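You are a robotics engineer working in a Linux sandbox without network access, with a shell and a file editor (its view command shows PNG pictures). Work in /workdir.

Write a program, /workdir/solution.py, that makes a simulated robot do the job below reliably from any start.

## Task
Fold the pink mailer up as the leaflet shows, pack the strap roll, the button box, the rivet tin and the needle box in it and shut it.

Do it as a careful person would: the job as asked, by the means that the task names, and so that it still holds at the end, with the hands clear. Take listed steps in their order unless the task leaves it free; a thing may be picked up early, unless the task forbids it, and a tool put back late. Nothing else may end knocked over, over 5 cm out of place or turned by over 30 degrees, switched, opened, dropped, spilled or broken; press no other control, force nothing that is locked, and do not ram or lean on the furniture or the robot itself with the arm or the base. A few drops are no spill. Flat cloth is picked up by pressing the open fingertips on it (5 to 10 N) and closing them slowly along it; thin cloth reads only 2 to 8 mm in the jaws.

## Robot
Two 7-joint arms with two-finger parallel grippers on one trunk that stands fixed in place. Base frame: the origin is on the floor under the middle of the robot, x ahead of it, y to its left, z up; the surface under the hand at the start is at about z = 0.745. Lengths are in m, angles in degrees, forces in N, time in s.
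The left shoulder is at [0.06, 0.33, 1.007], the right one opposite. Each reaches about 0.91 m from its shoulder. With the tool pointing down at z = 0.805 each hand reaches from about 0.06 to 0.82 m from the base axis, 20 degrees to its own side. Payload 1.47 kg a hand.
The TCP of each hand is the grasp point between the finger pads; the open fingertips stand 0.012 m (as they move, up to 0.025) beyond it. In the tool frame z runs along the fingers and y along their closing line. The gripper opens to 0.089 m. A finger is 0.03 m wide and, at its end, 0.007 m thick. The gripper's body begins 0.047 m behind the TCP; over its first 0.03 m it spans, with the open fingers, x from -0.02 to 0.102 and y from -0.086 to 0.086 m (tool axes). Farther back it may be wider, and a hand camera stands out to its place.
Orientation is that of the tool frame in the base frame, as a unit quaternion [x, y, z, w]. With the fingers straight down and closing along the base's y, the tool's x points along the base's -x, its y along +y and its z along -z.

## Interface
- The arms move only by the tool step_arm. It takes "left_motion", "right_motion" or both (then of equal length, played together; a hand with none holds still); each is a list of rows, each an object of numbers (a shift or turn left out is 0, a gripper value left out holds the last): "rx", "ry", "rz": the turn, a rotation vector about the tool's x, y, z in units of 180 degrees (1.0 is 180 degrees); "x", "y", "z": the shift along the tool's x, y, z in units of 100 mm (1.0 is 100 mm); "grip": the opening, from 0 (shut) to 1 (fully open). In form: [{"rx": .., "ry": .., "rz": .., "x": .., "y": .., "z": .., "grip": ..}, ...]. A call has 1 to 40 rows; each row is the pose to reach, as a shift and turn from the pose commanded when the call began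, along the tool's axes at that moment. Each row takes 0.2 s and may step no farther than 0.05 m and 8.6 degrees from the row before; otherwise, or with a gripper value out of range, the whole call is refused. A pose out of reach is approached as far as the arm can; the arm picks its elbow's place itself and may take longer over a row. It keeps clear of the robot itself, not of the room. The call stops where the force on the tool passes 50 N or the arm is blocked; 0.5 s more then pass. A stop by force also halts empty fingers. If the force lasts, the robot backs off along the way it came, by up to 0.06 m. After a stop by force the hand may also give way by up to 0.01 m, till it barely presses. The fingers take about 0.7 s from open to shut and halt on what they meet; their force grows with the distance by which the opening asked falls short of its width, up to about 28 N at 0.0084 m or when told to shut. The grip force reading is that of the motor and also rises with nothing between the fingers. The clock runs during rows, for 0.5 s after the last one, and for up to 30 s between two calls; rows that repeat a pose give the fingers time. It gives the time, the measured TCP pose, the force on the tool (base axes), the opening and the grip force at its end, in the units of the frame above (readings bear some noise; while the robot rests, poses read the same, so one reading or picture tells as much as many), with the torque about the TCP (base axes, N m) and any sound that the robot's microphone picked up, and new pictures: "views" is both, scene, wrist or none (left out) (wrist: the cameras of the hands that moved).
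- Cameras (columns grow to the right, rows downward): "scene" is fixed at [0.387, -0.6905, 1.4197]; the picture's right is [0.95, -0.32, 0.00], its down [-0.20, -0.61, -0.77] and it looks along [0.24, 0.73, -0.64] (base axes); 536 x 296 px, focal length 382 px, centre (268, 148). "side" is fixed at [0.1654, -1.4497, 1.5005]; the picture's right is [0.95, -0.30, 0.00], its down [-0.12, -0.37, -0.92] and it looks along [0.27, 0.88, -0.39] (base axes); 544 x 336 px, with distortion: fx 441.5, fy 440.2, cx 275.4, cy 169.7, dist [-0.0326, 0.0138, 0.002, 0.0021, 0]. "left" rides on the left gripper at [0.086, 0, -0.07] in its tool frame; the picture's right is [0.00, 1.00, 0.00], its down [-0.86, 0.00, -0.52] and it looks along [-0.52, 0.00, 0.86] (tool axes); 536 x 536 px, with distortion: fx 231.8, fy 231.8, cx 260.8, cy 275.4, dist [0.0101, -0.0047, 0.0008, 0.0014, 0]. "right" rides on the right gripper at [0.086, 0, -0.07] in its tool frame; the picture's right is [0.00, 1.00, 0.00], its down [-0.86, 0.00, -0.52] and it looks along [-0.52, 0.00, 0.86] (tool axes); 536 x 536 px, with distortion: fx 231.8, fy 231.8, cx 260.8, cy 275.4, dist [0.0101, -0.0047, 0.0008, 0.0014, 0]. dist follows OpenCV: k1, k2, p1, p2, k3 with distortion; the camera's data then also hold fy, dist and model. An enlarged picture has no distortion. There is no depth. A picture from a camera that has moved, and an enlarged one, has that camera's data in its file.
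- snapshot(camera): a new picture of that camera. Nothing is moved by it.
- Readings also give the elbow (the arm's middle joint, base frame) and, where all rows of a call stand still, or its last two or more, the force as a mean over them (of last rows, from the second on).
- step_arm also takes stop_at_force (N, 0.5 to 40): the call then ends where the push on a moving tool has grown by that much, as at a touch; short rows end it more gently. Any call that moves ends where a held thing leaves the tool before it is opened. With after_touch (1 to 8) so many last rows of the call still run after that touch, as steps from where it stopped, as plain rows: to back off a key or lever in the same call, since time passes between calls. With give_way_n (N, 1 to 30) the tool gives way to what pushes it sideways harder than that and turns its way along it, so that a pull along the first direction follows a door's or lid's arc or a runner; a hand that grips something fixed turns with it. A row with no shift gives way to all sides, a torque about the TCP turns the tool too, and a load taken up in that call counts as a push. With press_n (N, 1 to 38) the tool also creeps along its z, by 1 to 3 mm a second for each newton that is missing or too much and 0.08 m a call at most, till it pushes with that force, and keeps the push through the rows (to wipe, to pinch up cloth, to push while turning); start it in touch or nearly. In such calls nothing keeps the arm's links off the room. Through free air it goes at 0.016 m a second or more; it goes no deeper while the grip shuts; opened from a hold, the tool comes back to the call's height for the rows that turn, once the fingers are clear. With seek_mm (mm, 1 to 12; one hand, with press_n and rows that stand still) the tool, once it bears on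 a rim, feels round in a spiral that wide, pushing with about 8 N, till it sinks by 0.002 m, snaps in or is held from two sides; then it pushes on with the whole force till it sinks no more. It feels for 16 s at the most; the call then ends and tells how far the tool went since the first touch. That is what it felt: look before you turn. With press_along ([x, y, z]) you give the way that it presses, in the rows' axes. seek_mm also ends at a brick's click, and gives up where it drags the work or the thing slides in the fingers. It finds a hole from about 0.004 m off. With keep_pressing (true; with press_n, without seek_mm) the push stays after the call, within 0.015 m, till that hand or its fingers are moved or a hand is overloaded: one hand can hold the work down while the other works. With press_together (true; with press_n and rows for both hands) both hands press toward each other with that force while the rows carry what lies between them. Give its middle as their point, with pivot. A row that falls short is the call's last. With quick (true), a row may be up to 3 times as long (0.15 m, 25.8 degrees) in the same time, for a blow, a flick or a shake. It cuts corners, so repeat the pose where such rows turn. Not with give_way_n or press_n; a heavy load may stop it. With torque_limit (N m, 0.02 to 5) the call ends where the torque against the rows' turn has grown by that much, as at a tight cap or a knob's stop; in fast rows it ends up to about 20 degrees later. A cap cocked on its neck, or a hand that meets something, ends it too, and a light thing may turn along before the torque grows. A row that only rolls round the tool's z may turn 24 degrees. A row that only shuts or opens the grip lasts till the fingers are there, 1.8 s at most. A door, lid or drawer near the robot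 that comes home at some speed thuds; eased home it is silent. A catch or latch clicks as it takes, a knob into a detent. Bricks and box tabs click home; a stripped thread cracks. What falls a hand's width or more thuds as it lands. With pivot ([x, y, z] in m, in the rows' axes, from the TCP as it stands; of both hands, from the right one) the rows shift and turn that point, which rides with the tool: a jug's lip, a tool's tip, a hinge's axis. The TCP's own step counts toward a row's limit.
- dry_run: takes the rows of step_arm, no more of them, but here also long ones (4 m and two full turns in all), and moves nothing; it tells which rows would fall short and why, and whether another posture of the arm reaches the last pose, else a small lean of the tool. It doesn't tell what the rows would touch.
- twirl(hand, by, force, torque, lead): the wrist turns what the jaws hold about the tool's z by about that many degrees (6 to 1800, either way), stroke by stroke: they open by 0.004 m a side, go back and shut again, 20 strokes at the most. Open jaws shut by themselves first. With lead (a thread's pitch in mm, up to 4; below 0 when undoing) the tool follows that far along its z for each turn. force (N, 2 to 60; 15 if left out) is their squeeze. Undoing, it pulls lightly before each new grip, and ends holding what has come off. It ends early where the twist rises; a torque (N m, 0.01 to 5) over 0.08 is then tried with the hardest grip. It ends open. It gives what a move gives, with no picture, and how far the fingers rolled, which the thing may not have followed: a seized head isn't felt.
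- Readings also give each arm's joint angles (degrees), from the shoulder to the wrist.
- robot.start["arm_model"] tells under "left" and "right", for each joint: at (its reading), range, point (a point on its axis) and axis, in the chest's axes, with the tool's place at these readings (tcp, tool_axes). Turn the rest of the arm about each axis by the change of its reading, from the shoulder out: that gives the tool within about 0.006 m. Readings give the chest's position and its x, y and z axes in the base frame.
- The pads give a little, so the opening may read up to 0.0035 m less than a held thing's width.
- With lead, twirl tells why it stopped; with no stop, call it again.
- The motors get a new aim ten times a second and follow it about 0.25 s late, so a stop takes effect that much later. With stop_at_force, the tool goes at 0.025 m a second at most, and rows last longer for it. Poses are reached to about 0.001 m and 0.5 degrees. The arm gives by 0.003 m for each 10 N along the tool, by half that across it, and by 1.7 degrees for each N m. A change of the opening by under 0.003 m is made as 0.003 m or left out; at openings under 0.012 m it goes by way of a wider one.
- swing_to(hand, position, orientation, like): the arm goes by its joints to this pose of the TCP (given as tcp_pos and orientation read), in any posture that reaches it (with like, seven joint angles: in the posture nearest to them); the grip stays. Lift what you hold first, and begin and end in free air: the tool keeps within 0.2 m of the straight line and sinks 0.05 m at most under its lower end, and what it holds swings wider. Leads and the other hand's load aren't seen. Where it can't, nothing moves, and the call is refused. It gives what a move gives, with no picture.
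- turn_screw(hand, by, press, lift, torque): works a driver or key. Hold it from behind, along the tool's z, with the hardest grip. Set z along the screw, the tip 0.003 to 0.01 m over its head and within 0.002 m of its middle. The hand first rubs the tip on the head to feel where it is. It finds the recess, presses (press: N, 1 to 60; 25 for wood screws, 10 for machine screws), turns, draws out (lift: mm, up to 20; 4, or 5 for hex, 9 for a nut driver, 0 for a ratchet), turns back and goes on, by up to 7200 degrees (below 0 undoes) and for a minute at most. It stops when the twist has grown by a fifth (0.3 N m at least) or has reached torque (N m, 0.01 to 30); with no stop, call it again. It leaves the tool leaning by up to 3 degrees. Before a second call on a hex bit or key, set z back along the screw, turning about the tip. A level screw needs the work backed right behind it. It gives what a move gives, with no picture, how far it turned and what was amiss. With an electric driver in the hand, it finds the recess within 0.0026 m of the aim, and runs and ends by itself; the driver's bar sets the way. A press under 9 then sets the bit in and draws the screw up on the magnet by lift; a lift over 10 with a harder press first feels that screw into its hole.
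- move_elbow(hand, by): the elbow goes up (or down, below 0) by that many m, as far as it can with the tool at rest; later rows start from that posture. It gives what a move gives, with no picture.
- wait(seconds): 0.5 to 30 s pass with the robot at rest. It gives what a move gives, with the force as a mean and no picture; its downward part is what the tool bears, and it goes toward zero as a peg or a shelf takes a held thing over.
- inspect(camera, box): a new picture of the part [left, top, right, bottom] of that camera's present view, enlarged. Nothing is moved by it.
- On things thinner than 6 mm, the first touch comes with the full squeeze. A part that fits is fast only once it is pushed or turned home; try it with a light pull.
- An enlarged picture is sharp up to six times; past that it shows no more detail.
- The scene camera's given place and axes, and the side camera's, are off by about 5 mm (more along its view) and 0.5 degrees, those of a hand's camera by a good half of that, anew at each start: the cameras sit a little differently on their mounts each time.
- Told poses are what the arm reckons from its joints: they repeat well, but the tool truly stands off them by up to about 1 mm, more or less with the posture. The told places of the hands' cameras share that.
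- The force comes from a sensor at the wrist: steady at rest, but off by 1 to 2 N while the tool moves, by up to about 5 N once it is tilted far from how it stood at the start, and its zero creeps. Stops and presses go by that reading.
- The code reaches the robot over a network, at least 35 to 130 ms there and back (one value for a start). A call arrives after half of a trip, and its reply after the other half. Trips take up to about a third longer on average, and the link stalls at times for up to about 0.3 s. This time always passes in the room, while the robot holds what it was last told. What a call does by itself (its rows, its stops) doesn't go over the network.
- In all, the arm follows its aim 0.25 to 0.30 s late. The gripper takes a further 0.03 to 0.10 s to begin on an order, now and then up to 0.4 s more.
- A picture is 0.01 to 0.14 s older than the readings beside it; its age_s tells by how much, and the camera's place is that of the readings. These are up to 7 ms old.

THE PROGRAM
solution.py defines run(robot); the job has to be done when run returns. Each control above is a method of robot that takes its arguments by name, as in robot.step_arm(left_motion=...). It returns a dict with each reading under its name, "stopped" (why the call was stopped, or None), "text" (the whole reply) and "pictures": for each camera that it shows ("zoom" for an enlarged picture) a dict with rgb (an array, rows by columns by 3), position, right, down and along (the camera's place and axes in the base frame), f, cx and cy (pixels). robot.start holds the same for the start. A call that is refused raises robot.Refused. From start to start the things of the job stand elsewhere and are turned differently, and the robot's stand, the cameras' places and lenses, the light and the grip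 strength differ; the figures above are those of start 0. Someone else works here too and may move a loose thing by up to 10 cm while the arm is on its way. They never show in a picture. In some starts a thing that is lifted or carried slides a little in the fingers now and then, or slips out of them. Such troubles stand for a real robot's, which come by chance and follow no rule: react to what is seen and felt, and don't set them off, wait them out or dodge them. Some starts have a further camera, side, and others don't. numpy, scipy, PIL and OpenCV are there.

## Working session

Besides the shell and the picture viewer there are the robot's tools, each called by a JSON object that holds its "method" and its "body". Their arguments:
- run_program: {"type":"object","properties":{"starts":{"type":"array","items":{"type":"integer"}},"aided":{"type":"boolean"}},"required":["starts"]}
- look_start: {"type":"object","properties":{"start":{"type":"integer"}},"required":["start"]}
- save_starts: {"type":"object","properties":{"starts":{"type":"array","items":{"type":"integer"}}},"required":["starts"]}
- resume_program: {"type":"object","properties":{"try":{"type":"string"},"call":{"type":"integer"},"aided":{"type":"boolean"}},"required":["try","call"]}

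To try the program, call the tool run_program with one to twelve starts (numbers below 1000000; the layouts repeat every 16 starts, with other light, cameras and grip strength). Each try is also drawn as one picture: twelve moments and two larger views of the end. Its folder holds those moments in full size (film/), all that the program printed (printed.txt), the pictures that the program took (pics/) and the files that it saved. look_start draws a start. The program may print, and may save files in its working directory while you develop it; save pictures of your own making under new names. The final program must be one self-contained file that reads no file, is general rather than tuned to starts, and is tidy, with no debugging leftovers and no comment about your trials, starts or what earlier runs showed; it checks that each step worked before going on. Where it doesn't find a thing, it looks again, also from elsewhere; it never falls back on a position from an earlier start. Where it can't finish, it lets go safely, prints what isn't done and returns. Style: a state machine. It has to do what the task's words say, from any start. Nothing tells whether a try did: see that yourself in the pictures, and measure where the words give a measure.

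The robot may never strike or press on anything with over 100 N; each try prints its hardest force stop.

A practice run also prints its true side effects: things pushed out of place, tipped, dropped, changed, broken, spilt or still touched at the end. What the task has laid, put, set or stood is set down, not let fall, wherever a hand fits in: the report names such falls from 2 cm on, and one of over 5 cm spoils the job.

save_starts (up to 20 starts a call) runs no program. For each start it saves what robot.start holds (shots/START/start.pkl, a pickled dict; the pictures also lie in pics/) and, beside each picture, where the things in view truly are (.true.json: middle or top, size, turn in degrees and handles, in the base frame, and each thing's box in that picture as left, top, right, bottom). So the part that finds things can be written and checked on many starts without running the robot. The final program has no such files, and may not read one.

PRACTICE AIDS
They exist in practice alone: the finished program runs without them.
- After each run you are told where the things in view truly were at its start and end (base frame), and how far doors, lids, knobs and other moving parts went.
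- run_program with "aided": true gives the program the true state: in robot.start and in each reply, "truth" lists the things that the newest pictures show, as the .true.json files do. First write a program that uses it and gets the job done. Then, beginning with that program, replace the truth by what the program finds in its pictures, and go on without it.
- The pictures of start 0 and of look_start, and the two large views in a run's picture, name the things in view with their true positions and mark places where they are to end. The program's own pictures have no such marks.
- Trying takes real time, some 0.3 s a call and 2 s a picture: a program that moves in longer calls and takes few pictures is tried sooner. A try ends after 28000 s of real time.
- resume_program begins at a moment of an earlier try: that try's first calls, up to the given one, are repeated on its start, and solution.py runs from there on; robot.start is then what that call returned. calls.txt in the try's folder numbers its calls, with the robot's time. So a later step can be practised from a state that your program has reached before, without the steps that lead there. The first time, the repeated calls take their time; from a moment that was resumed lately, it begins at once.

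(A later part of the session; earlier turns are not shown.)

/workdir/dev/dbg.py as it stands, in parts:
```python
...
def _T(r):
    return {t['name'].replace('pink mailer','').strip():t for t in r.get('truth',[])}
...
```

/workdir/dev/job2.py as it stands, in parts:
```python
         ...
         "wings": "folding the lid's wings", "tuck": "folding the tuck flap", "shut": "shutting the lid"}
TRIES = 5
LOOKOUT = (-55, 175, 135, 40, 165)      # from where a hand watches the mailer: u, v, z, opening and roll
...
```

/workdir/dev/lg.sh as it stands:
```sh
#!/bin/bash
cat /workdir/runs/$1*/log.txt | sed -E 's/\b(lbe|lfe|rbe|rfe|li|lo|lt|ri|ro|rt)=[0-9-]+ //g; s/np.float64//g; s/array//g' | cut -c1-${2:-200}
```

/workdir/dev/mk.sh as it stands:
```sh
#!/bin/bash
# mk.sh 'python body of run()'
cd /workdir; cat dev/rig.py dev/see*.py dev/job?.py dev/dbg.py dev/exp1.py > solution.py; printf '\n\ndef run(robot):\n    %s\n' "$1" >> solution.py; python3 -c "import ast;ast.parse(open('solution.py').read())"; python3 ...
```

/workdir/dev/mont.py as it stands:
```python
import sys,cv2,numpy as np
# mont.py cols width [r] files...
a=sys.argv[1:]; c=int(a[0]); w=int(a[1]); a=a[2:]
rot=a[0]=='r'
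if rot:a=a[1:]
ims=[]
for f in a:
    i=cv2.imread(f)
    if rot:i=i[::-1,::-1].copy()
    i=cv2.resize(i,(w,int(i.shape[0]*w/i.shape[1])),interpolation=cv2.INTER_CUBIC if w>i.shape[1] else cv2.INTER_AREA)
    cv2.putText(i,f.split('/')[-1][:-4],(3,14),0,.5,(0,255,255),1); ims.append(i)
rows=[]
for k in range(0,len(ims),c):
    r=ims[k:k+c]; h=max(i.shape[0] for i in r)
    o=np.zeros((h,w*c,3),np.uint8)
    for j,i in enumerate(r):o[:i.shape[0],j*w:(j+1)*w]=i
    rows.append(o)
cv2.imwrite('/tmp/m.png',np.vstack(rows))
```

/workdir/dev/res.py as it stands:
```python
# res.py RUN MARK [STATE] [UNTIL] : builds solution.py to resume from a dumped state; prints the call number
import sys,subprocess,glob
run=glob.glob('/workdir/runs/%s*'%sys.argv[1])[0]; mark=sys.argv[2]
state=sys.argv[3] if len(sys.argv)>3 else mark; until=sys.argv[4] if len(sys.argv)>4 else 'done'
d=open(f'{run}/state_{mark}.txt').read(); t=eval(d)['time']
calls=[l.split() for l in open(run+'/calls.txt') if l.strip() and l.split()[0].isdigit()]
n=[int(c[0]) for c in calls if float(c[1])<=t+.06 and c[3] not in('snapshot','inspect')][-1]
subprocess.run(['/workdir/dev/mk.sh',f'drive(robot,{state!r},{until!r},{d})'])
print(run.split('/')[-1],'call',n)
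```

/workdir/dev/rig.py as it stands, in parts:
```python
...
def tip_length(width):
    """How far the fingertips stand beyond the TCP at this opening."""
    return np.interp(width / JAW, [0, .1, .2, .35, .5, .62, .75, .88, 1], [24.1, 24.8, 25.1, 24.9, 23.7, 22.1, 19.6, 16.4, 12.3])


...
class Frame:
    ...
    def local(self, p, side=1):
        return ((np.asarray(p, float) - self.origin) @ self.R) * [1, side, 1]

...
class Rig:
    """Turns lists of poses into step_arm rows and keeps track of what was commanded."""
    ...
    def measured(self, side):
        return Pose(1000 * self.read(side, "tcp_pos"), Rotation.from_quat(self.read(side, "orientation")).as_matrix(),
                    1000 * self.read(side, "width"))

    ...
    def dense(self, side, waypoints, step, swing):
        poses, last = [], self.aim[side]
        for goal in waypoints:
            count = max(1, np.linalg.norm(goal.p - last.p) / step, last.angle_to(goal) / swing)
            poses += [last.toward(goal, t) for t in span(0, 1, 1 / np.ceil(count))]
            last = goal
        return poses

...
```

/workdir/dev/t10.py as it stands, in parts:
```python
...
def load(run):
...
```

```bash
cd /workdir; bash dev/lg.sh 077_start218 220 | sed -n '/== wings/,$p'; ls runs/077_start218/fit* | tail -30 | xargs -n1 basename | tr '\n' ' '; ls runs/077_start218/pics | grep scene
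```

```text
== wings 443.5
446 SEEN 458.1 3.6 y5.5  mis 0.01 | f=89 | 457 4 746 y6 t0 | L 0.3 -0.9 -0.5 R 0.2 0.8 0.1 
451 SEEN 458.4 2.8 y4.8  mis 0.01 | b=89 f=89 | 457 3 747 y5 t0 | L 0.1 -0.6 -0.5 R 0.4 0.7 0.1 
462 wing over w 10.9 | f=88 rw=168 | 459 4 747 y6 t0 | L -0.2 1.2 4.2 R -2.1 -1.5 -0.4 
467 SEEN 458.5 3.9 y6.3 rw=121 mis 0.04 | b=90 f=88 | 458 3 747 y6 t0 | L 0.0 0.3 4.4 R -0.3 0.0 0.8 
474 SEEN 459.2 2.6 y6.6  mis 0.01 | f=89 rw=96 | 458 3 746 y6 t0 | L 0.2 -0.1 0.0 R 0.4 0.3 0.3 
478 SEEN 459.4 3.8 y7.6  mis 0.01 | b=90 f=89 rw=96 | 459 4 747 y7 t0 | L 0.1 0.1 0.1 R -0.3 0.0 0.6 
489 wing over w 10.9 | f=89 lw=168 | 460 3 747 y6 t0 | L 0.4 -0.3 -1.5 R -0.9 -2.1 4.5 
495 SEEN 460.0 4.8 y4.6 lw=119 mis 0.06 | b=90 f=89 rw=96 | 460 4 747 y7 t0 | L 0.0 -1.1 -1.1 R 0.0 -0.5 4.8 
== tuck 495.0
500 SEEN 455.3 3.7 y6.6  mis 0.05 | lw=96 rw=96 | 459 4 746 y7 t0 | L 0.2 -1.4 -1.0 R -0.3 0.2 -0.1 
519 SEEN 456.6 5.6 y6.7 l=34 t=40 mis 0.05 | lw=96 rw=96 | 458 5 746 y7 t0 | L 0.3 -1.0 -1.2 R -0.2 0.2 -0.2 
== shut 519.3
538 pressed lid | b=91 f=91 lw=96 l=87 rw=96 t=46 | 450 5 746 y7 t0 | L 0.1 -1.3 -0.8 R 0.4 -4.4 14.4 
557 SEEN 446.4 5.0 y7.9 l=59 t=36 mis 0.05 | lw=96 rw=96 | 447 5 746 y8 t0 | L 0.5 -1.2 -0.8 R 0.1 0.2 -0.3 stopped in row 3 (right hand): the held thing left the tool; the commanded pose is now the measured one
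557 TROUBLE the lid does not stay shut | lw=96 rw=96 | 447 5 746 y8 t0 | L 0.5 -1.2 -0.8 R 0.1 0.2 -0.3 
== recover 556.8
574 SEEN 446.4 4.4 y7.8 l=59 t=37 mis 0.05 | lw=96 rw=96 | 447 5 746 y8 t0 | L 0.3 -1.3 -0.7 R 0.3 0.3 -0.2 
== shut 574.3
586 pressed lid | b=91 f=91 lw=96 l=87 rw=96 t=44 | 439 4 746 y8 t0 | L 0.2 -1.1 -0.7 R 1.1 -3.8 16.1 
606 SEEN 437.3 3.6 y8.5 l=59 t=37 mis 0.05 | lw=96 rw=96 | 437 4 746 y8 t0 | L 0.4 -1.3 -1.0 R 0.3 0.3 -0.1 stopped in row 3 (right hand): the held thing left the tool; the commanded pose is now the measured one
606 TROUBLE the lid does not stay shut | lw=96 rw=96 | 437 4 746 y8 t0 | L 0.4 -1.3 -1.0 R 0.3 0.3 -0.1 
== recover 606.3
624 SEEN 437.1 3.8 y8.4 l=59 t=38 mis 0.03 | lw=96 rw=96 | 437 4 746 y8 t0 | L -0.1 -1.2 -1.2 R -0.2 0.3 -0.2 
== shut 624.0
636 pressed lid | b=91 f=91 lw=96 l=87 rw=96 t=48 | 431 3 746 y9 t0 | L 0.2 -1.5 -0.7 R 2.0 -3.9 17.7 
655 SEEN 428.9 3.0 y8.7 l=60 t=38 mis 0.04 | lw=96 rw=96 | 429 3 746 y9 t0 | L 0.2 -1.2 -0.9 R 0.5 0.5 -0.3 stopped in row 3 (right hand): the held thing left the tool; the commanded pose is now the measured one
655 TROUBLE the lid does not stay shut | lw=96 rw=96 | 429 3 746 y9 t0 | L 0.2 -1.2 -0.9 R 0.5 0.5 -0.3 
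== recover 655.2
671 SEEN 428.6 3.0 y8.9 l=59 t=38 mis 0.05 | lw=96 rw=96 | 429 3 746 y9 t0 | L 0.1 -1.1 -0.7 R 0.3 -0.1 -0.1 
== shut 671.3
684 pressed lid | b=91 f=91 lw=96 l=87 rw=96 t=47 | 422 2 746 y10 t0 | L 0.5 -1.3 -0.6 R 1.0 -3.4 16.5 
704 SEEN 419.2 0.7 y9.9 l=59 t=41 mis 0.06 | lw=96 rw=96 | 419 1 746 y10 t0 | L 0.3 -1.1 -0.8 R 0.7 0.6 0.3 stopped in row 3 (right hand): the held thing left the tool; the commanded pose is now the measured one
704 TROUBLE the lid does not stay shut | lw=96 rw=96 | 419 1 746 y10 t0 | L 0.3 -1.1 -0.8 R 0.7 0.6 0.3 
== recover 704.5
722 SEEN 419.2 0.5 y10.1 l=59 t=42 mis 0.05 | lw=96 rw=96 | 419 1 746 y10 t0 | L 0.3 -1.1 -0.9 R 0.6 0.6 -0.3 
== shut 722.0
734 pressed lid | b=91 f=90 lw=96 l=92 rw=96 t=88 | 408 0 746 y11 t0 | L 0.5 -1.0 -0.7 R 1.5 -1.6 8.2 
752 SEEN 409.9 0.4 y10.9 l=92 t=90 mis 0.04 | lw=96 rw=96 | 408 0 746 y11 t0 | L 0.5 -1.1 -1.1 R 0.1 0.6 0.2 
fit34_right.jpg fit35_right.jpg fit36_left.jpg fit36_right.jpg fit37_left.jpg fit38_left.jpg fit39_left.jpg fit39_right.jpg fit40_left.jpg fit40_right.jpg fit41_left.jpg fit41_right.jpg fit42_left.jpg fit42_right.jpg fit43_left.jpg fit43_right.jpg fit44_left.jpg fit44_right.jpg fit45_left.jpg fit45_right.jpg fit46_left.jpg fit46_right.jpg fit47_left.jpg fit47_right.jpg fit48_left.jpg fit48_right.jpg fit49_left.jpg fit49_right.jpg fit50_left.jpg fit50_right.jpg 000_scene.json
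000_scene.png
343_scene.json
343_scene.png
369_scene.json
369_scene.png
395_scene.json
395_scene.png
422_scene.json
422_scene.png
```

View /workdir/runs/077_start218/film.png

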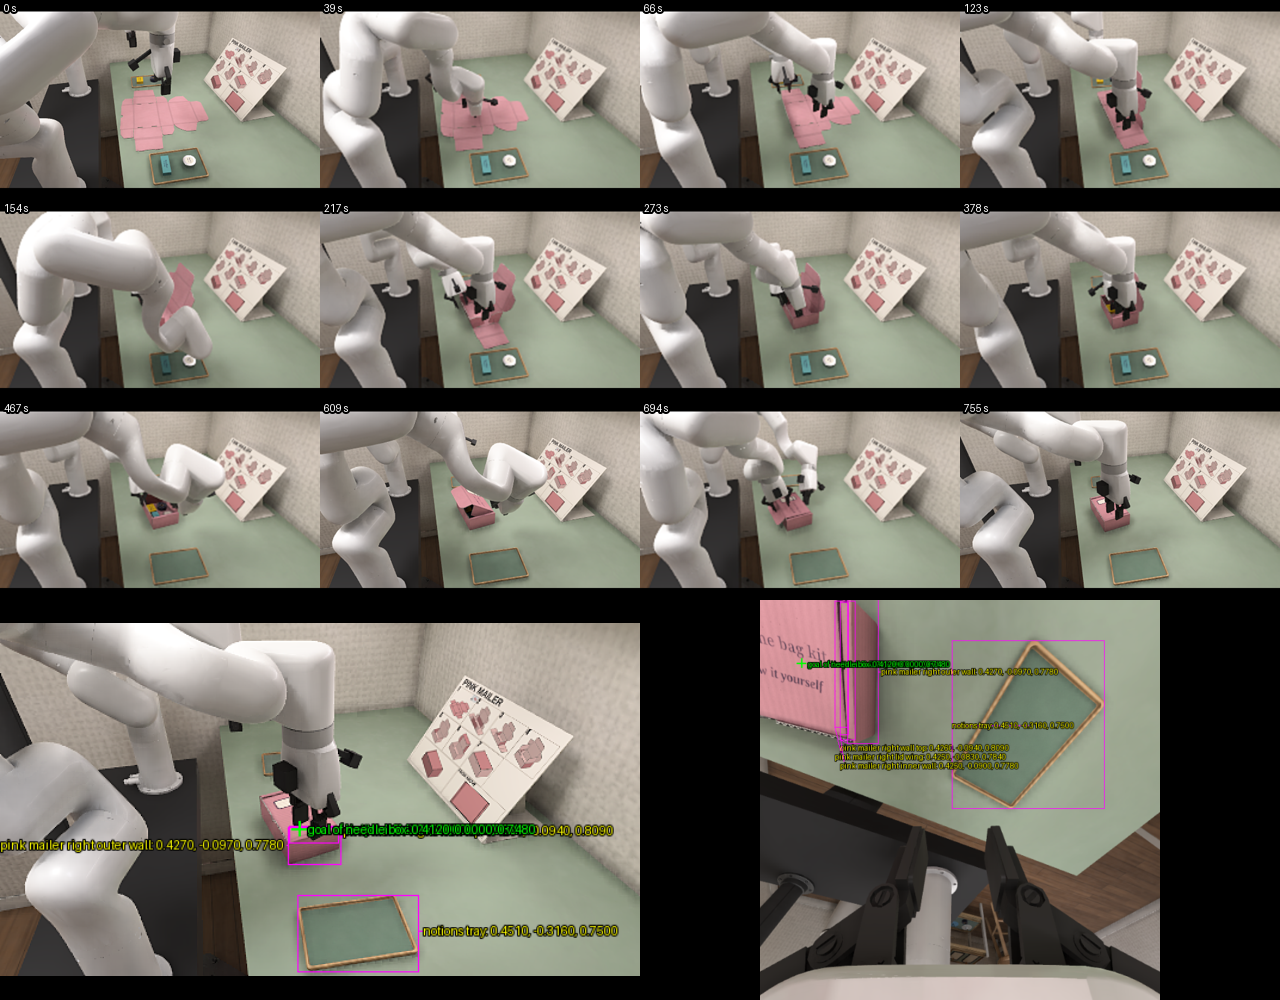

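```bash
cd /workdir; for d in runs/07[167]*; do echo "$(basename $d) $(bash dev/lg.sh $(basename $d) 220 | grep -B2 'pressed lid' | grep -v '^==' | head -2 | sed -E 's/lw=[0-9]+ //; s/rw=[0-9]+ //; s/mis [0-9.]+//; s/ 74[0-9] / /' | tr '\n' ' ' | sed -E 's/\| L [^R]*R [-0-9. ]+ [0-9]+ pressed lid/ ==> /')"; done | cut -c1-210; python3 dev/mont.py 3 500 runs/077_start218/pics/343_scene.png runs/077_start218/fit41_left.jpg runs/077_start218/fit41_right.jpg runs/077_start218/fit42_left.jpg runs/077_start218/fit42_right.jpg runs/077_start218/film/*694*
```

```text
071_start103 534 SEEN 486.9 -18.9 y3.8 l=33 t=40  | | 488 -20 y4 t0  ==>  | b=91 f=89 l=91 t=89 | 475 -21 y4 t0 | L 0.4 -0.1 -0.3 R 0.1 -0.5 5.0  
071_start110 531 SEEN 494.3 67.4 y-4.2 l=34 t=40  | | 495 67 y-4 t0  ==>  | b=91 f=89 l=91 t=89 | 480 68 y-3 t0 | L -0.4 0.2 6.2 R -0.2 0.1 -0.1  
071_start117 608 SEEN 497.4 14.4 y4.2 l=33 t=41  | | 498 12 y4 t0  ==>  | b=91 f=89 l=91 t=89 | 489 11 y4 t0 | L -0.1 1.3 1.4 R -0.3 -1.7 6.8  
071_start124 585 SEEN 496.3 85.8 y-1.8 l=34 t=40  | | 499 86 y-2 t0  ==>  | b=91 f=89 l=91 t=88 | 487 87 y-2 t0 | L -0.4 1.4 8.0 R -2.5 -0.1 -0.4  
071_start127 
071_start145 527 SEEN 448.1 13.9 y3.0 l=34 t=41  | | 450 14 y3 t0  ==>  | b=91 f=89 l=91 t=89 | 439 13 y3 t0 | L -0.5 1.3 0.1 R 0.9 -1.5 6.7  
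071_start153 522 SEEN 493.7 15.3 y7.4 l=33 t=42  | | 495 14 y7 t0  ==>  | b=91 f=89 l=91 t=89 | 483 12 y8 t0 | L 0.7 -0.1 -0.1 R 0.0 -2.9 6.6  
071_start154 723 SEEN 461.0 9.6 y1.8 l=34 t=40  | | 462 10 y2 t0  ==>  | b=91 f=89 l=91 t=89 | 451 10 y2 t0 | L 0.6 0.1 -0.7 R 0.1 -1.7 7.7  
071_start16 546 SEEN 486.6 67.6 y-4.8 l=34 t=39  | | 488 69 y-5 t0  ==>  | b=91 f=89 l=91 t=89 | 477 69 y-5 t0 | L 0.4 1.9 8.4 R 0.6 1.0 0.5  
071_start21 535 SEEN 477.4 12.1 y3.9 l=34 t=40  | | 479 11 y4 t0  ==>  | b=91 f=89 l=91 t=88 | 468 11 y5 t0 | L -0.5 0.8 -1.6 R 0.3 0.2 5.5  
071_start25 561 SEEN 495.0 8.1 y7.0 l=34 t=40  | | 496 10 y6 t0  ==>  | b=91 f=89 l=91 t=89 | 485 8 y8 t0 | L 0.7 0.0 0.0 R 1.1 -0.9 7.2  
071_start31 532 SEEN 490.2 1.5 y5.5 l=34 t=39  | | 491 1 y6 t0  ==>  | b=91 f=89 l=91 t=89 | 480 0 y6 t0 | L -0.4 -0.6 -0.1 R 0.3 -2.2 7.7  
076_start117 610 SEEN 500.1 16.9 y3.6 l=34 t=40  | | 501 14 y3 t0  ==>  | b=91 f=89 l=91 t=88 | 491 13 y4 t0 | L 0.2 1.1 1.5 R 0.1 -1.4 7.3  
076_start124 528 SEEN 492.3 89.5 y-2.4 l=34 t=41  | | 495 89 y-2 t0  ==>  | b=91 f=89 l=91 t=88 | 483 89 y-2 t0 | L 0.3 0.1 5.2 R -2.1 -0.3 -0.2  
076_start127 535 SEEN 499.4 4.1 y2.4 l=34 t=42  | | 500 3 y2 t0  ==>  | b=91 f=89 l=91 t=89 | 490 3 y3 t0 | L -0.7 -0.4 -1.0 R -0.1 -2.3 6.0  
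076_start154 530 SEEN 460.1 10.6 y-0.0 l=34 t=41  | | 462 11 y0 t0  ==>  | b=91 f=89 l=91 t=89 | 452 10 y1 t0 | L 0.6 -0.3 -1.0 R 0.7 -1.1 4.8  
076_start200 533 SEEN 498.4 -23.4 y6.3 l=35 t=39  | | 499 -24 y6 t0  ==>  | b=91 f=89 l=91 t=88 | 488 -24 y7 t0 | L -2.0 -0.7 0.9 R -0.2 -0.9 8.2  
076_start201 525 SEEN 491.8 9.4 y8.4 l=35 t=39  | | 493 11 y8 t0  ==>  | b=91 f=89 l=91 t=89 | 481 9 y9 t0 | L 0.8 0.5 1.1 R 0.6 -1.5 7.2  
076_start203 517 SEEN 483.5 -114.6 y2.4 l=34 t=40  | | 485 -115 y3 t0  ==>  | b=91 f=89 l=91 t=89 | 473 -115 y3 t0 | L 1.9 2.3 -1.0 R -0.1 0.0 6.6  
076_start204 519 SEEN 501.6 82.4 y-5.1 l=33 t=41  | | 502 82 y-5 t0  ==>  | b=91 f=89 l=91 t=89 | 492 82 y-5 t0 | L 0.2 0.9 8.0 R -0.1 -0.1 0.1  
076_start205 550 SEEN 500.5 -75.3 y5.3 l=34 t=40  | | 500 -76 y6 t0  ==>  | b=91 f=89 l=91 t=89 | 485 -77 y6 t0 | L 1.7 1.7 0.3 R 0.1 -0.9 6.1  
076_start208 587 SEEN 489.3 69.0 y0.4 l=34 t=40  | | 490 69 y1 t0  ==>  | b=91 f=89 l=91 t=89 | 478 67 y0 t0 | L 0.7 1.2 8.8 R -1.3 -0.8 0.7  
076_start210 536 SEEN 486.2 41.8 y-0.9 l=35 t=38  | | 488 42 y-1 t0  ==>  | b=91 f=89 l=91 t=89 | 477 41 y-1 t0 | L 1.1 1.1 7.9 R 0.9 -0.6 -0.2  
076_start211 535 SEEN 478.4 -74.5 y4.9 l=35 t=40  | | 480 -76 y5 t0  ==>  | b=91 f=89 l=91 t=89 | 469 -76 y5 t0 | L -0.9 -2.0 -1.1 R 0.1 -2.1 7.8  
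077_start212 516 SEEN 489.2 -39.2 y0.2 l=35 t=39  | | 491 -38 y0 t0  ==>  | b=91 f=89 l=91 t=88 | 478 -39 y1 t0 | L 0.1 -0.9 0.2 R 0.5 -1.7 9.1  
077_start213 536 SEEN 490.8 10.1 y4.9 l=34 t=41  | | 493 10 y5 t0  ==>  | b=91 f=89 l=91 t=89 | 475 8 y5 t0 | L 0.3 0.1 0.5 R 0.4 -1.1 6.0  
077_start214 528 SEEN 494.6 -128.8 y6.8 l=34 t=40  | | 496 -129 y7 t0  ==>  | b=91 f=89 l=91 t=88 | 484 -131 y7 t0 | L 0.2 -0.3 0.5 R 0.1 -0.5 7.2  
077_start215 547 SEEN 482.3 -22.3 y5.3 l=34 t=40  | | 484 -22 y6 t0  ==>  | b=91 f=89 l=91 t=89 | 472 -23 y6 t0 | L 0.5 0.1 0.0 R 0.1 -1.1 7.4  
077_start216 521 SEEN 508.2 -23.2 y5.3 l=34 t=41  | | 509 -25 y5 t0  ==>  | b=91 f=89 l=91 t=89 | 498 -26 y6 t0 | L 0.3 -0.1 0.1 R 0.6 -1.2 7.3  
077_start217 560 SEEN 475.0 15.7 y4.0 l=35 t=38  | | 476 15 y4 t0  ==>  | b=91 f=89 l=91 t=89 | 463 14 y5 t0 | L 0.1 0.4 0.1 R -0.1 -1.4 7.2  
077_start218 519 SEEN 456.6 5.6 y6.7 l=34 t=40  | | 458 5 y7 t0  ==>  | b=91 f=91 l=87 t=46 | 450 5 y7 t0 | L 0.1 -1.3 -0.8 R 0.4 -4.4 14.4  
077_start219 546 SEEN 492.3 -110.6 y-0.1 l=33 t=42  | | 495 -111 y0 t0  ==>  | b=91 f=89 l=91 t=89 | 481 -111 y0 t0 | L 0.1 0.1 0.0 R 0.1 -1.4 6.8  
077_start220 528 SEEN 499.1 80.7 y-4.3 l=33 t=41  | | 500 79 y-4 t0  ==>  | b=91 f=89 l=91 t=88 | 488 80 y-4 t0 | L 0.6 2.4 6.5 R -0.6 -0.2 0.2  
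077_start221 536 SEEN 491.0 -69.3 y3.1 l=34 t=41  | | 492 -69 y3 t0  ==>  | b=91 f=89 l=91 t=89 | 481 -70 y4 t0 | L -1.2 0.3 0.9 R 0.1 -1.8 8.0  
077_start222 524 SEEN 495.2 62.4 y-5.9 l=34 t=40  | | 496 62 y-5 t0  ==>  | b=91 f=89 l=91 t=89 | 485 63 y-6 t0 | L -0.8 1.8 7.8 R -1.1 -0.7 -0.1  
077_start223 546 SEEN 476.6 -0.8 y3.3 l=35 t=40  | | 479 -1 y4 t0  ==>  | b=91 f=89 l=91 t=89 | 467 -1 y4 t0 | L -1.1 0.9 -0.3 R 0.5 -1.6 7.9  
```

View /tmp/m.png

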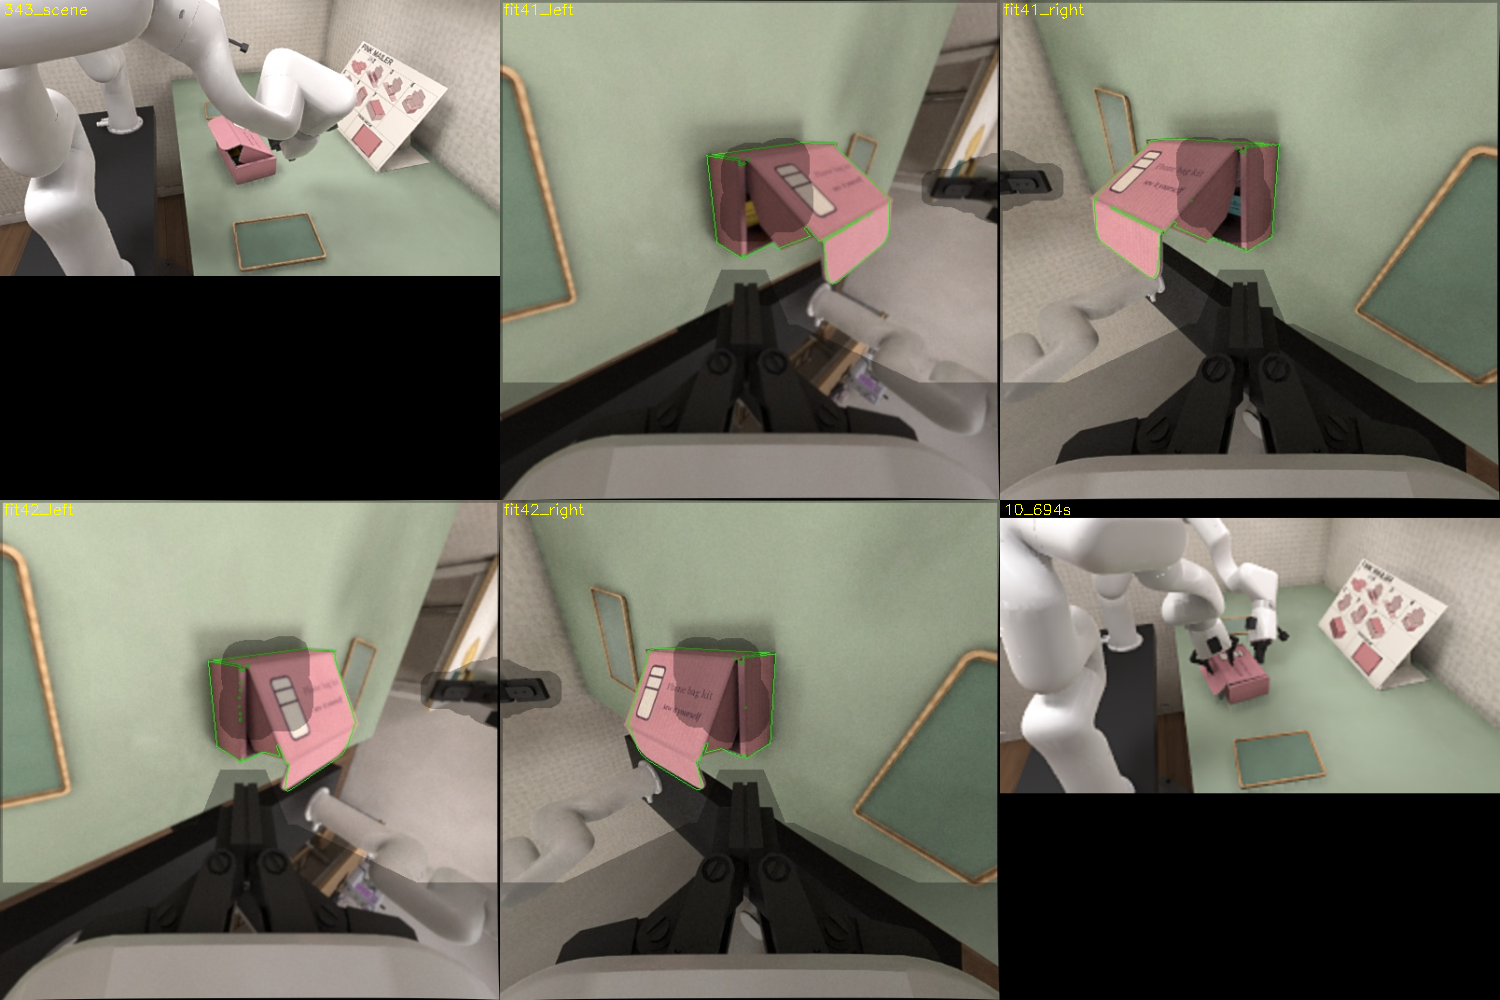

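```bash
cd /workdir; grep -n "tuck\|\"lid\"" dev/see.py | cut -c1-200; python3 - <<'E'
import pickle,numpy as np
for n in (218,217):
  f=open(f'runs/077_start{n}/spy.pkl','rb'); out=[]
  while True:
    try: out.append(pickle.load(f))
    except EOFError: break
  print(n)
  for c in out:
    if 'shut' in c['where']:
        print(c['t'],c['name'],c['where'][0],str(c['stopped'])[:60],c['f'],len(c['k'].get('left_motion',c['k'].get('right_motion',[]))),np.round(c['q'][1]))
        if n==218 and c['t']>556: break
E
```

```text
12:    tuck = [(244.3, 81.5), (282, 81.5), (291, 78), (296, 72), (298.5, 63)]
16:              "lid": ("back", (124.5, 0), (1, 0), rectangle(124.5, 244.3, -87, 87)),
17:              "tuck": ("lid", (244.3, 0), (1, 0), tuck + [(u, -v) for u, v in tuck[::-1]])}
26:                                         ("inner", side + " top", 168, inner), ("wing", "lid", 87, wing)):
218
524.2 step_arm shut None [[0.1, -1.2, -0.8], [0.4, 0.7, -0.4]] 8 [ 23.  13.  18. 101.  -4.  67. -54.]
526.6 step_arm shut None [[0.0, -1.1, -0.9], [0.6, 0.1, 0.4]] 5 [ 23.  13.  18. 106.  -5.  61. -54.]
535.7 step_arm shut None [[1.2, -1.1, 0.0], [-0.7, 0.8, 1.2]] 40 [ 30.   6.  16. 137. -27.  27. -28.]
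538.0 step_arm shut None [[0.1, -1.3, -0.8], [0.4, -4.4, 14.4]] 6 [ 30.   8.  16. 137. -25.  26. -30.]
549.5 step_arm shut stopped in row 3 (right hand): the held thing left the tool; [[0.0, -1.5, -0.8], [-0.1, 0.4, 0.7]] 4 [ 29.   4.  18. 136. -19.  31. -35.]
550.5 step_arm shut None [[0.0, -1.5, -0.8], [0.6, -0.1, -0.1]] 2 [ 29.  -2.  18. 133. -12.  39. -41.]
553.2 step_arm shut None [[0.3, -1.3, -0.9], [0.2, 0.3, -0.3]] 7 [  6.  -2.  -8. 126.  42.  68. -30.]
577.9 step_arm shut None [[0.1, -1.4, -1.0], [0.7, 0.6, -0.4]] 8 [-12.   8.  57. 119.  -8.  57. -49.]
217
565.6 step_arm shut None [[0.2, 0.3, 0.1], [0.0, -0.1, -0.6]] 8 [ 14.  18.  28.  95.  -9.  69. -49.]
568.1 step_arm shut None [[0.3, 0.5, 0.2], [-0.2, -0.1, -0.6]] 5 [ 14.  18.  28. 101. -10.  63. -48.]
576.7 step_arm shut None [[0.1, 0.4, 0.1], [1.7, 0.3, 1.6]] 40 [ 22.  10.  24. 132. -31.  30. -23.]
578.6 step_arm shut None [[0.1, 0.4, 0.1], [-0.1, -1.4, 7.2]] 6 [ 22.  13.  24. 132. -30.  29. -24.]
590.6 step_arm shut None [[0.0, 0.4, 0.5], [0.0, -0.2, -0.7]] 4 [ 20.   2.  28. 128. -15.  41. -36.]
592.8 step_arm shut None [[0.0, 0.3, -0.1], [0.3, -0.7, -0.1]] 7 [ -2.  -1.   1. 126.  44.  66. -28.]
599.9 step_arm shut None [[-0.1, 0.4, 0.3], [0.3, -0.2, -0.7]] 3 [  2. -20.  14. 136.   5.  63.  -7.]
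```

```bash
cd /workdir; cat > dev/exp1.py <<'E'


_go=Rig.go
def _go2(self,side,*wp,**o):
    if o.get('stop_at_force')==22:
        job=self.robot.job; poses=self.dense(side,wp,o['step'],8.3); B=job.box
        cuts=CUTS or list(range(3,len(poses),3))
        for a,b in zip([0]+cuts,cuts+[len(poses)]):
            r=_go(self,side,*poses[a:b],**o)
            m=self.measured(side); near=m.p+m.R@[0,side*m.width/2,tip_length(m.width)]; far=m.p+m.R@[0,-side*m.width/2,tip_length(m.width)]
            t=_T(self.reply)
            job.say('row %d w %.1f/%.1f near %s far %s'%(b,m.width,poses[b-1].width,B.local(near)[[0,2]].round(1),B.local(far)[[0,2]].round(1))+str([(n,round(t[n]['now'],1)) for n in('lid','tuck flap') if n in t]))
            if r: return r
        return r
    return _go(self,side,*wp,**o)
Rig.go=_go2
CUTS=[]
E
sed -i 's/^TRIES = 5/TRIES = 5/' dev/job2.py; python3 dev/res.py 077_start218 shut shut recover
```

```text
077_start218 call 284
```

{"method": "resume_program", "body": {"try": "077_start218", "call": 284, "aided": true}}

```text
start 218: the program crashed; ended at 560 s after 24 calls; force stops 0; side effects: none; picture: runs/078_start218/film.png
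truly, at the start (base frame, m): pink mailer middle [0.395, 0.012, 0.746], turned -97.0 degrees; strap roll middle [0.51, 0.338, 0.76], turned -92.0 degrees; pink mailer inside top [0.399, 0.011, 0.748], turned -97.0 degrees; button box middle [0.421, 0.345, 0.759], turned -97.0 degrees; rivet tin middle [0.495, -0.32, 0.759], turned -92.0 degrees; needle box middle [0.406, -0.312, 0.758], turned -97.0 degrees; pink mailer right inner wall middle [0.37, -0.186, 0.746], turned to 0.0 degrees (shut 90.0, open 0.0); pink mailer right wall top middle [0.374, -0.152, 0.746], turned to 0.0 degrees (shut 90.0, open 0.0); pink mailer right back ear middle [0.47, -0.121, 0.746], turned to 0.0 degrees (shut 90.0, open 0.0); pink mailer right outer wall middle [0.378, -0.117, 0.746], turned to 0.0 degrees (shut 90.0, open 0.0); notions tray middle [0.45, -0.316, 0.75], turned -95.0 degrees; pink mailer right lid wing middle [0.565, -0.121, 0.746], turned to 0.0 degrees (shut 90.0, open 0.0); pink mailer right front ear middle [0.288, -0.098, 0.746], turned to -0.0 degrees (shut 90.0, open 0.0); pink mailer left outer wall middle [0.412, 0.141, 0.746], turned to 0.0 degrees (shut 90.0, open 0.0); pink mailer left front ear middle [0.32, 0.145, 0.746], turned to -0.0 degrees (shut 90.0, open 0.0); pink mailer left wall top middle [0.416, 0.175, 0.746], turned to 0.0 degrees (shut 90.0, open 0.0)
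truly, at the end (base frame, m): pink mailer middle [0.447, 0.004, 0.746], turned -83.0 degrees; strap roll middle [0.473, 0.044, 0.758], turned -127.0 degrees; pink mailer inside top [0.451, 0.005, 0.748], turned -83.0 degrees; button box middle [0.417, 0.038, 0.757], turned 96.0 degrees; rivet tin middle [0.486, -0.027, 0.757], turned -41.0 degrees; needle box middle [0.429, -0.035, 0.756], turned -82.0 degrees; pink mailer right wall top middle [0.459, -0.09, 0.809], turned to 91.8 degrees (shut 90.0, open 0.0); pink mailer left wall top middle [0.435, 0.099, 0.809], turned to 92.9 degrees (shut 90.0, open 0.0); pink mailer right outer wall middle [0.459, -0.094, 0.778], turned to 89.6 degrees (shut 90.0, open 0.0); pink mailer left outer wall middle [0.435, 0.102, 0.778], turned to 89.6 degrees (shut 90.0, open 0.0); pink mailer right lid wing middle [0.458, -0.08, 0.784], turned to 96.2 degrees (shut 90.0, open 0.0); pink mailer right inner wall middle [0.458, -0.086, 0.778], turned to 87.6 degrees (shut 90.0, open 0.0); pink mailer left lid wing middle [0.437, 0.088, 0.784], turned to 96.3 degrees (shut 90.0, open 0.0); pink mailer left inner wall middle [0.436, 0.095, 0.778], turned to 86.4 degrees (shut 90.0, open 0.0); pink mailer right back ear middle [0.492, -0.086, 0.776], turned to 89.6 degrees (shut 90.0, open 0.0); pink mailer left back ear middle [0.469, 0.103, 0.776], turned to 89.6 degrees (shut 90.0, open 0.0)
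truly, parts that move: pink mailer right inner wall turns from 90 (shut) to 0 (open) degrees: 0 at the start, 0 to 109.2 on the way, 87.6 at the end; pink mailer right wall top turns from 90 (shut) to 0 (open) degrees: 0 at the start, 0 to 97.6 on the way, 91.8 at the end; pink mailer right back ear turns from 90 (shut) to 0 (open) degrees: 0 at the start, -20.9 to 152.9 on the way, 89.6 at the end; pink mailer right outer wall turns from 90 (shut) to 0 (open) degrees: 0 at the start, 0 to 90.4 on the way, 89.6 at the end; pink mailer right lid wing turns from 90 (shut) to 0 (open) degrees: 0 at the start, 0 to 168.1 on the way, 96.2 at the end; pink mailer right front ear turns from 90 (shut) to 0 (open) degrees: -0 at the start, -0 to 166 on the way, 89.5 at the end; pink mailer left outer wall turns from 90 (shut) to 0 (open) degrees: 0 at the start, 0 to 90.4 on the way, 89.6 at the end; pink mailer left front ear turns from 90 (shut) to 0 (open) degrees: -0 at the start, -0.1 to 166.7 on the way, 89.5 at the end
^^^^^^^^^^^^^^^^^^^^^^^^^^^^^^^^^^^^^^^^^^^^^^^^^^^^^^^^^^^^^^^^^^^^^^^^^^^^^^^^^^^^^^^^^^^^^^^^^^^^^^^^^^^^^^^^^^^^^^^^^^^^^^^^^^^^^^^^^^^^^^^^^^^^^^^^^^^^^^^^^^^^^^^^^^^^^^^^^^^^^^^^^^^^^^^^^^^^^^^^^^^^^^^^^^^^^^^^^^^^^^^^^^^^^^^^^^^^^^^^^^^^^^^^^^^^^^^^^^^^^^^^^^^^^^^^^^^^^^^^^^^^^^^^^^^^^^^^^^^^^^^^^^^^^^^^^^^^^^^^^^^^^^^^^^^^^^^^^^^^^^^^^^^^^^^^^^^^^^^^^^^^^^^^^^^^^^^^^^^^^^^^^^^^^^^^^^^^^^^^^^^^^^^^^^^^^^^^^^^^^^^^^^^^^^^^^^^^^^^^^^^^^^^^^^^^^^^^^^^^^^^^^^^^^^^^^^^^^^^^^^^^^^^^^^^^^^^^^^^^^^^^^^^^^^^^^^^^^^^^^^^^^^^^^^^^^^^^^^^^^^^^^^^^^^^^^^^^^^^^^^^^^^^^^^^^^^^^^^^^^^^^^^^^^^^^^^^^^^^^^^^^^^^^^^^^^^^^^^^^^^^^^^^^^^^^^^^^^^^^^^^^^^^^^^^^^^^^^^^^^^^^^^^^^^^^^^^^^^^^^^^^^^^^^^^^^^^^^^^^^^^^^^^^^^^^^^^^^^^^^^^^^^^^^^^^^^^^^^^^^^^^^^^^^^^^^^^^^^^^^^^^^^^^^^^^^^^^^^^^^^^^^^^^^^^^^^^^^^^^^^^^^^^^^^^^^^^^^^^^^^^^^
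  File "solution.py", line 1574, in drive
    try: state=getattr(job,state)()
               ~~~~~~~~~~~~~~~~~~^^
  File "solution.py", line 1421, in shut
    self.look(*HANDS)
    ~~~~~~~~~^^^^^^^^
  File "solution.py", line 812, in look
    model = refit(views, self.model, self.loose, self.doubtful)
  File "solution.py", line 1522, in refit
    job=sys._getframe(1).f_locals['self']; t0=time.process_time(); out=_refit(views,known,loose,doubtful)
                                                                       ~~~~~~^^^^^^^^^^^^^^^^^^^^^^^^^^^^
  File "solution.py", line 455, in refit
    model = refined(known)
  File "solution.py", line 454, in refined
    return fit(views, fit(views, guess, place, (8, 4)), place + loose, (6, 4, 3, 2, 1.5))
                      ~~~^^^^^^^^^^^^^^^^^^^^^^^^^^^^^
  File "solution.py", line 406, in fit
    slopes = np.array([errors({name: model[name] + step}) - errors({name: model[name] - step}) for name, step in zip(names, steps)]) / 2
                       ~~~~~~^^^^^^^^^^^^^^^^^^^^^^^^^^^^
  File "solution.py", line 404, in <lambda>
    errors = lambda changes: np.concatenate([misfit(views, {**model, **changes}, blur), also({**model, **changes})])
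                                             ~~~~~~^^^^^^^^^^^^^^^^^^^^^^^^^^^^^^^^^^^
  File "solution.py", line 395, in misfit
    gap = cv2.resize((view.draw(model) - view.pink) * view.sure, None, fx=1 / shrink, fy=1 / shrink, interpolation=cv2.INTER_AREA)
                      ~~~~~~~~~^^^^^^^
  File "solution.py", line 378, in draw
    for i in CUTS[name] if raised else ():
             ~~~~^^^^^^
TypeError: list indices must be integers or slices, not str
```

```bash
cd /workdir; sed -i 's/CUTS/_SPLIT/g' dev/exp1.py; bash dev/lg.sh 078_start218 220
```

```text
== shut 519.3
524 row 3 w 79.9/80.0 near [-36.1 166.4] far [ 43.8 166.5][('lid', 35.2), ('tuck flap', 46.1)] | b=91 lw=96 l=35 rw=96 t=46 | 451 4 746 y7 t0 | L 0.1 -1.3 -1.1 R 0.4 0.6 1.1 
525 row 6 w 80.5/80.0 near [-43.7 157.2] far [ 36.8 157.2][('lid', 39.8), ('tuck flap', 49.0)] | b=91 lw=96 l=40 rw=96 t=49 | 451 4 746 y7 t0 | L 0.2 -1.3 -1.0 R 0.1 -0.2 1.4 
527 row 9 w 80.5/80.0 near [-50.3 148.5] far [ 30.2 148.7][('lid', 44.4), ('tuck flap', 49.1)] | b=91 lw=96 l=44 rw=96 t=49 | 451 4 746 y7 t0 | L 0.2 -1.3 -1.0 R -0.1 0.0 1.8 
528 row 12 w 79.9/80.0 near [-56.6 139.1] far [ 23.2 139.2][('lid', 48.9), ('tuck flap', 50.5)] | b=91 lw=96 l=49 rw=96 t=50 | 451 4 746 y7 t0 | L 0.1 -1.2 -1.0 R 1.0 0.9 0.9 
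529 row 15 w 80.9/80.0 near [-61. 130.] far [ 19.9 130. ][('lid', 52.7), ('tuck flap', 54.8)] | b=91 f=90 lw=96 l=53 rw=96 t=55 | 452 5 746 y7 t0 | L 0.9 -1.3 -0.9 R -0.9 -0.5 2.6 
530 row 18 w 81.2/80.0 near [-62.6 120.1] far [ 18.6 119.9][('lid', 56.0), ('tuck flap', 63.6)] | b=91 f=90 lw=96 l=56 rw=96 t=64 | 452 5 746 y7 t0 | L 1.6 -1.1 -0.6 R -2.7 -0.1 3.0 
532 row 21 w 81.5/80.0 near [-60.2 111.5] far [ 21.3 111.1][('lid', 58.5), ('tuck flap', 76.6)] | b=91 f=90 lw=96 l=58 rw=96 t=77 | 453 5 747 y7 t0 | L 3.2 -0.9 -0.4 R -4.9 -0.6 3.8 
533 row 24 w 75.9/74.0 near [-51.3 100.1] far [ 24.6 103.3][('lid', 62.2), ('tuck flap', 105.3)] | b=90 f=90 lw=96 l=62 rw=96 t=105 | 455 6 746 y7 t0 | L 6.6 -1.4 -1.9 R -6.5 -0.4 3.9 
534 row 27 w 66.0/65.0 near [-51.7  90.6] far [13.7 99.5][('lid', 66.7), ('tuck flap', 111.3)] | b=90 f=90 lw=96 l=67 rw=96 t=111 | 456 6 746 y7 t0 | L 6.6 -1.0 -1.6 R -5.3 0.2 2.5 
535 row 30 w 58.7/57.2 near [-54.  82.] far [ 3.1 95.6][('lid', 71.1), ('tuck flap', 109.5)] | b=90 f=90 lw=96 l=71 rw=96 t=110 | 456 6 746 y7 t0 | L 6.0 -0.4 -1.0 R -5.9 -0.2 2.5 
536 row 33 w 50.8/50.0 near [-56.6  73.2] far [-8.8 90.2][('lid', 75.2), ('tuck flap', 105.8)] | b=91 f=90 lw=96 l=75 rw=96 t=106 | 456 6 746 y7 t0 | L 5.8 -0.4 -1.0 R -5.0 -0.3 1.9 
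538 row 36 w 53.5/53.0 near [-63.8  69.2] far [-13.6  87.6][('lid', 76.0), ('tuck flap', 100.2)] | b=91 f=90 lw=96 l=76 rw=96 t=100 | 451 5 746 y7 t0 | L 0.8 -1.2 -0.5 R 0.3 0.0 0.3 
540 row 39 w 57.1/56.7 near [-75.6  66.2] far [-21.1  83.2][('lid', 76.1), ('tuck flap', 100.2)] | b=91 f=90 lw=96 l=76 rw=96 t=100 | 451 5 746 y7 t0 | L 0.1 -1.2 -0.7 R 1.5 0.9 1.5 
541 row 42 w 56.8/58.0 near [-83.6  58.8] far [-28.3  71.9][('lid', 84.7), ('tuck flap', 94.6)] | b=91 f=90 lw=96 l=85 rw=96 t=95 | 447 4 746 y7 t0 | L 0.2 -1.2 -0.8 R 1.2 0.9 1.7 
542 row 45 w 57.1/58.0 near [-84.7  49.6] far [-29.1  62.9][('lid', 91.1), ('tuck flap', 88.5)] | b=91 f=89 lw=96 l=91 rw=96 t=88 | 447 4 746 y7 t0 | L 0.1 -1.2 -0.8 R 0.7 -0.8 4.2 
543 row 46 w 57.8/58.0 near [-84.3  48.8] far [-28.2  62.6][('lid', 91.1), ('tuck flap', 88.5)] | b=91 f=89 lw=96 l=91 rw=96 t=88 | 447 4 746 y7 t0 | L 0.1 -1.2 -0.7 R 0.2 -2.7 9.1 
543 pressed lid | b=91 f=89 lw=96 l=91 rw=96 t=88 | 447 4 746 y7 t0 | L 0.1 -1.2 -0.7 R 0.2 -2.7 9.1 
```

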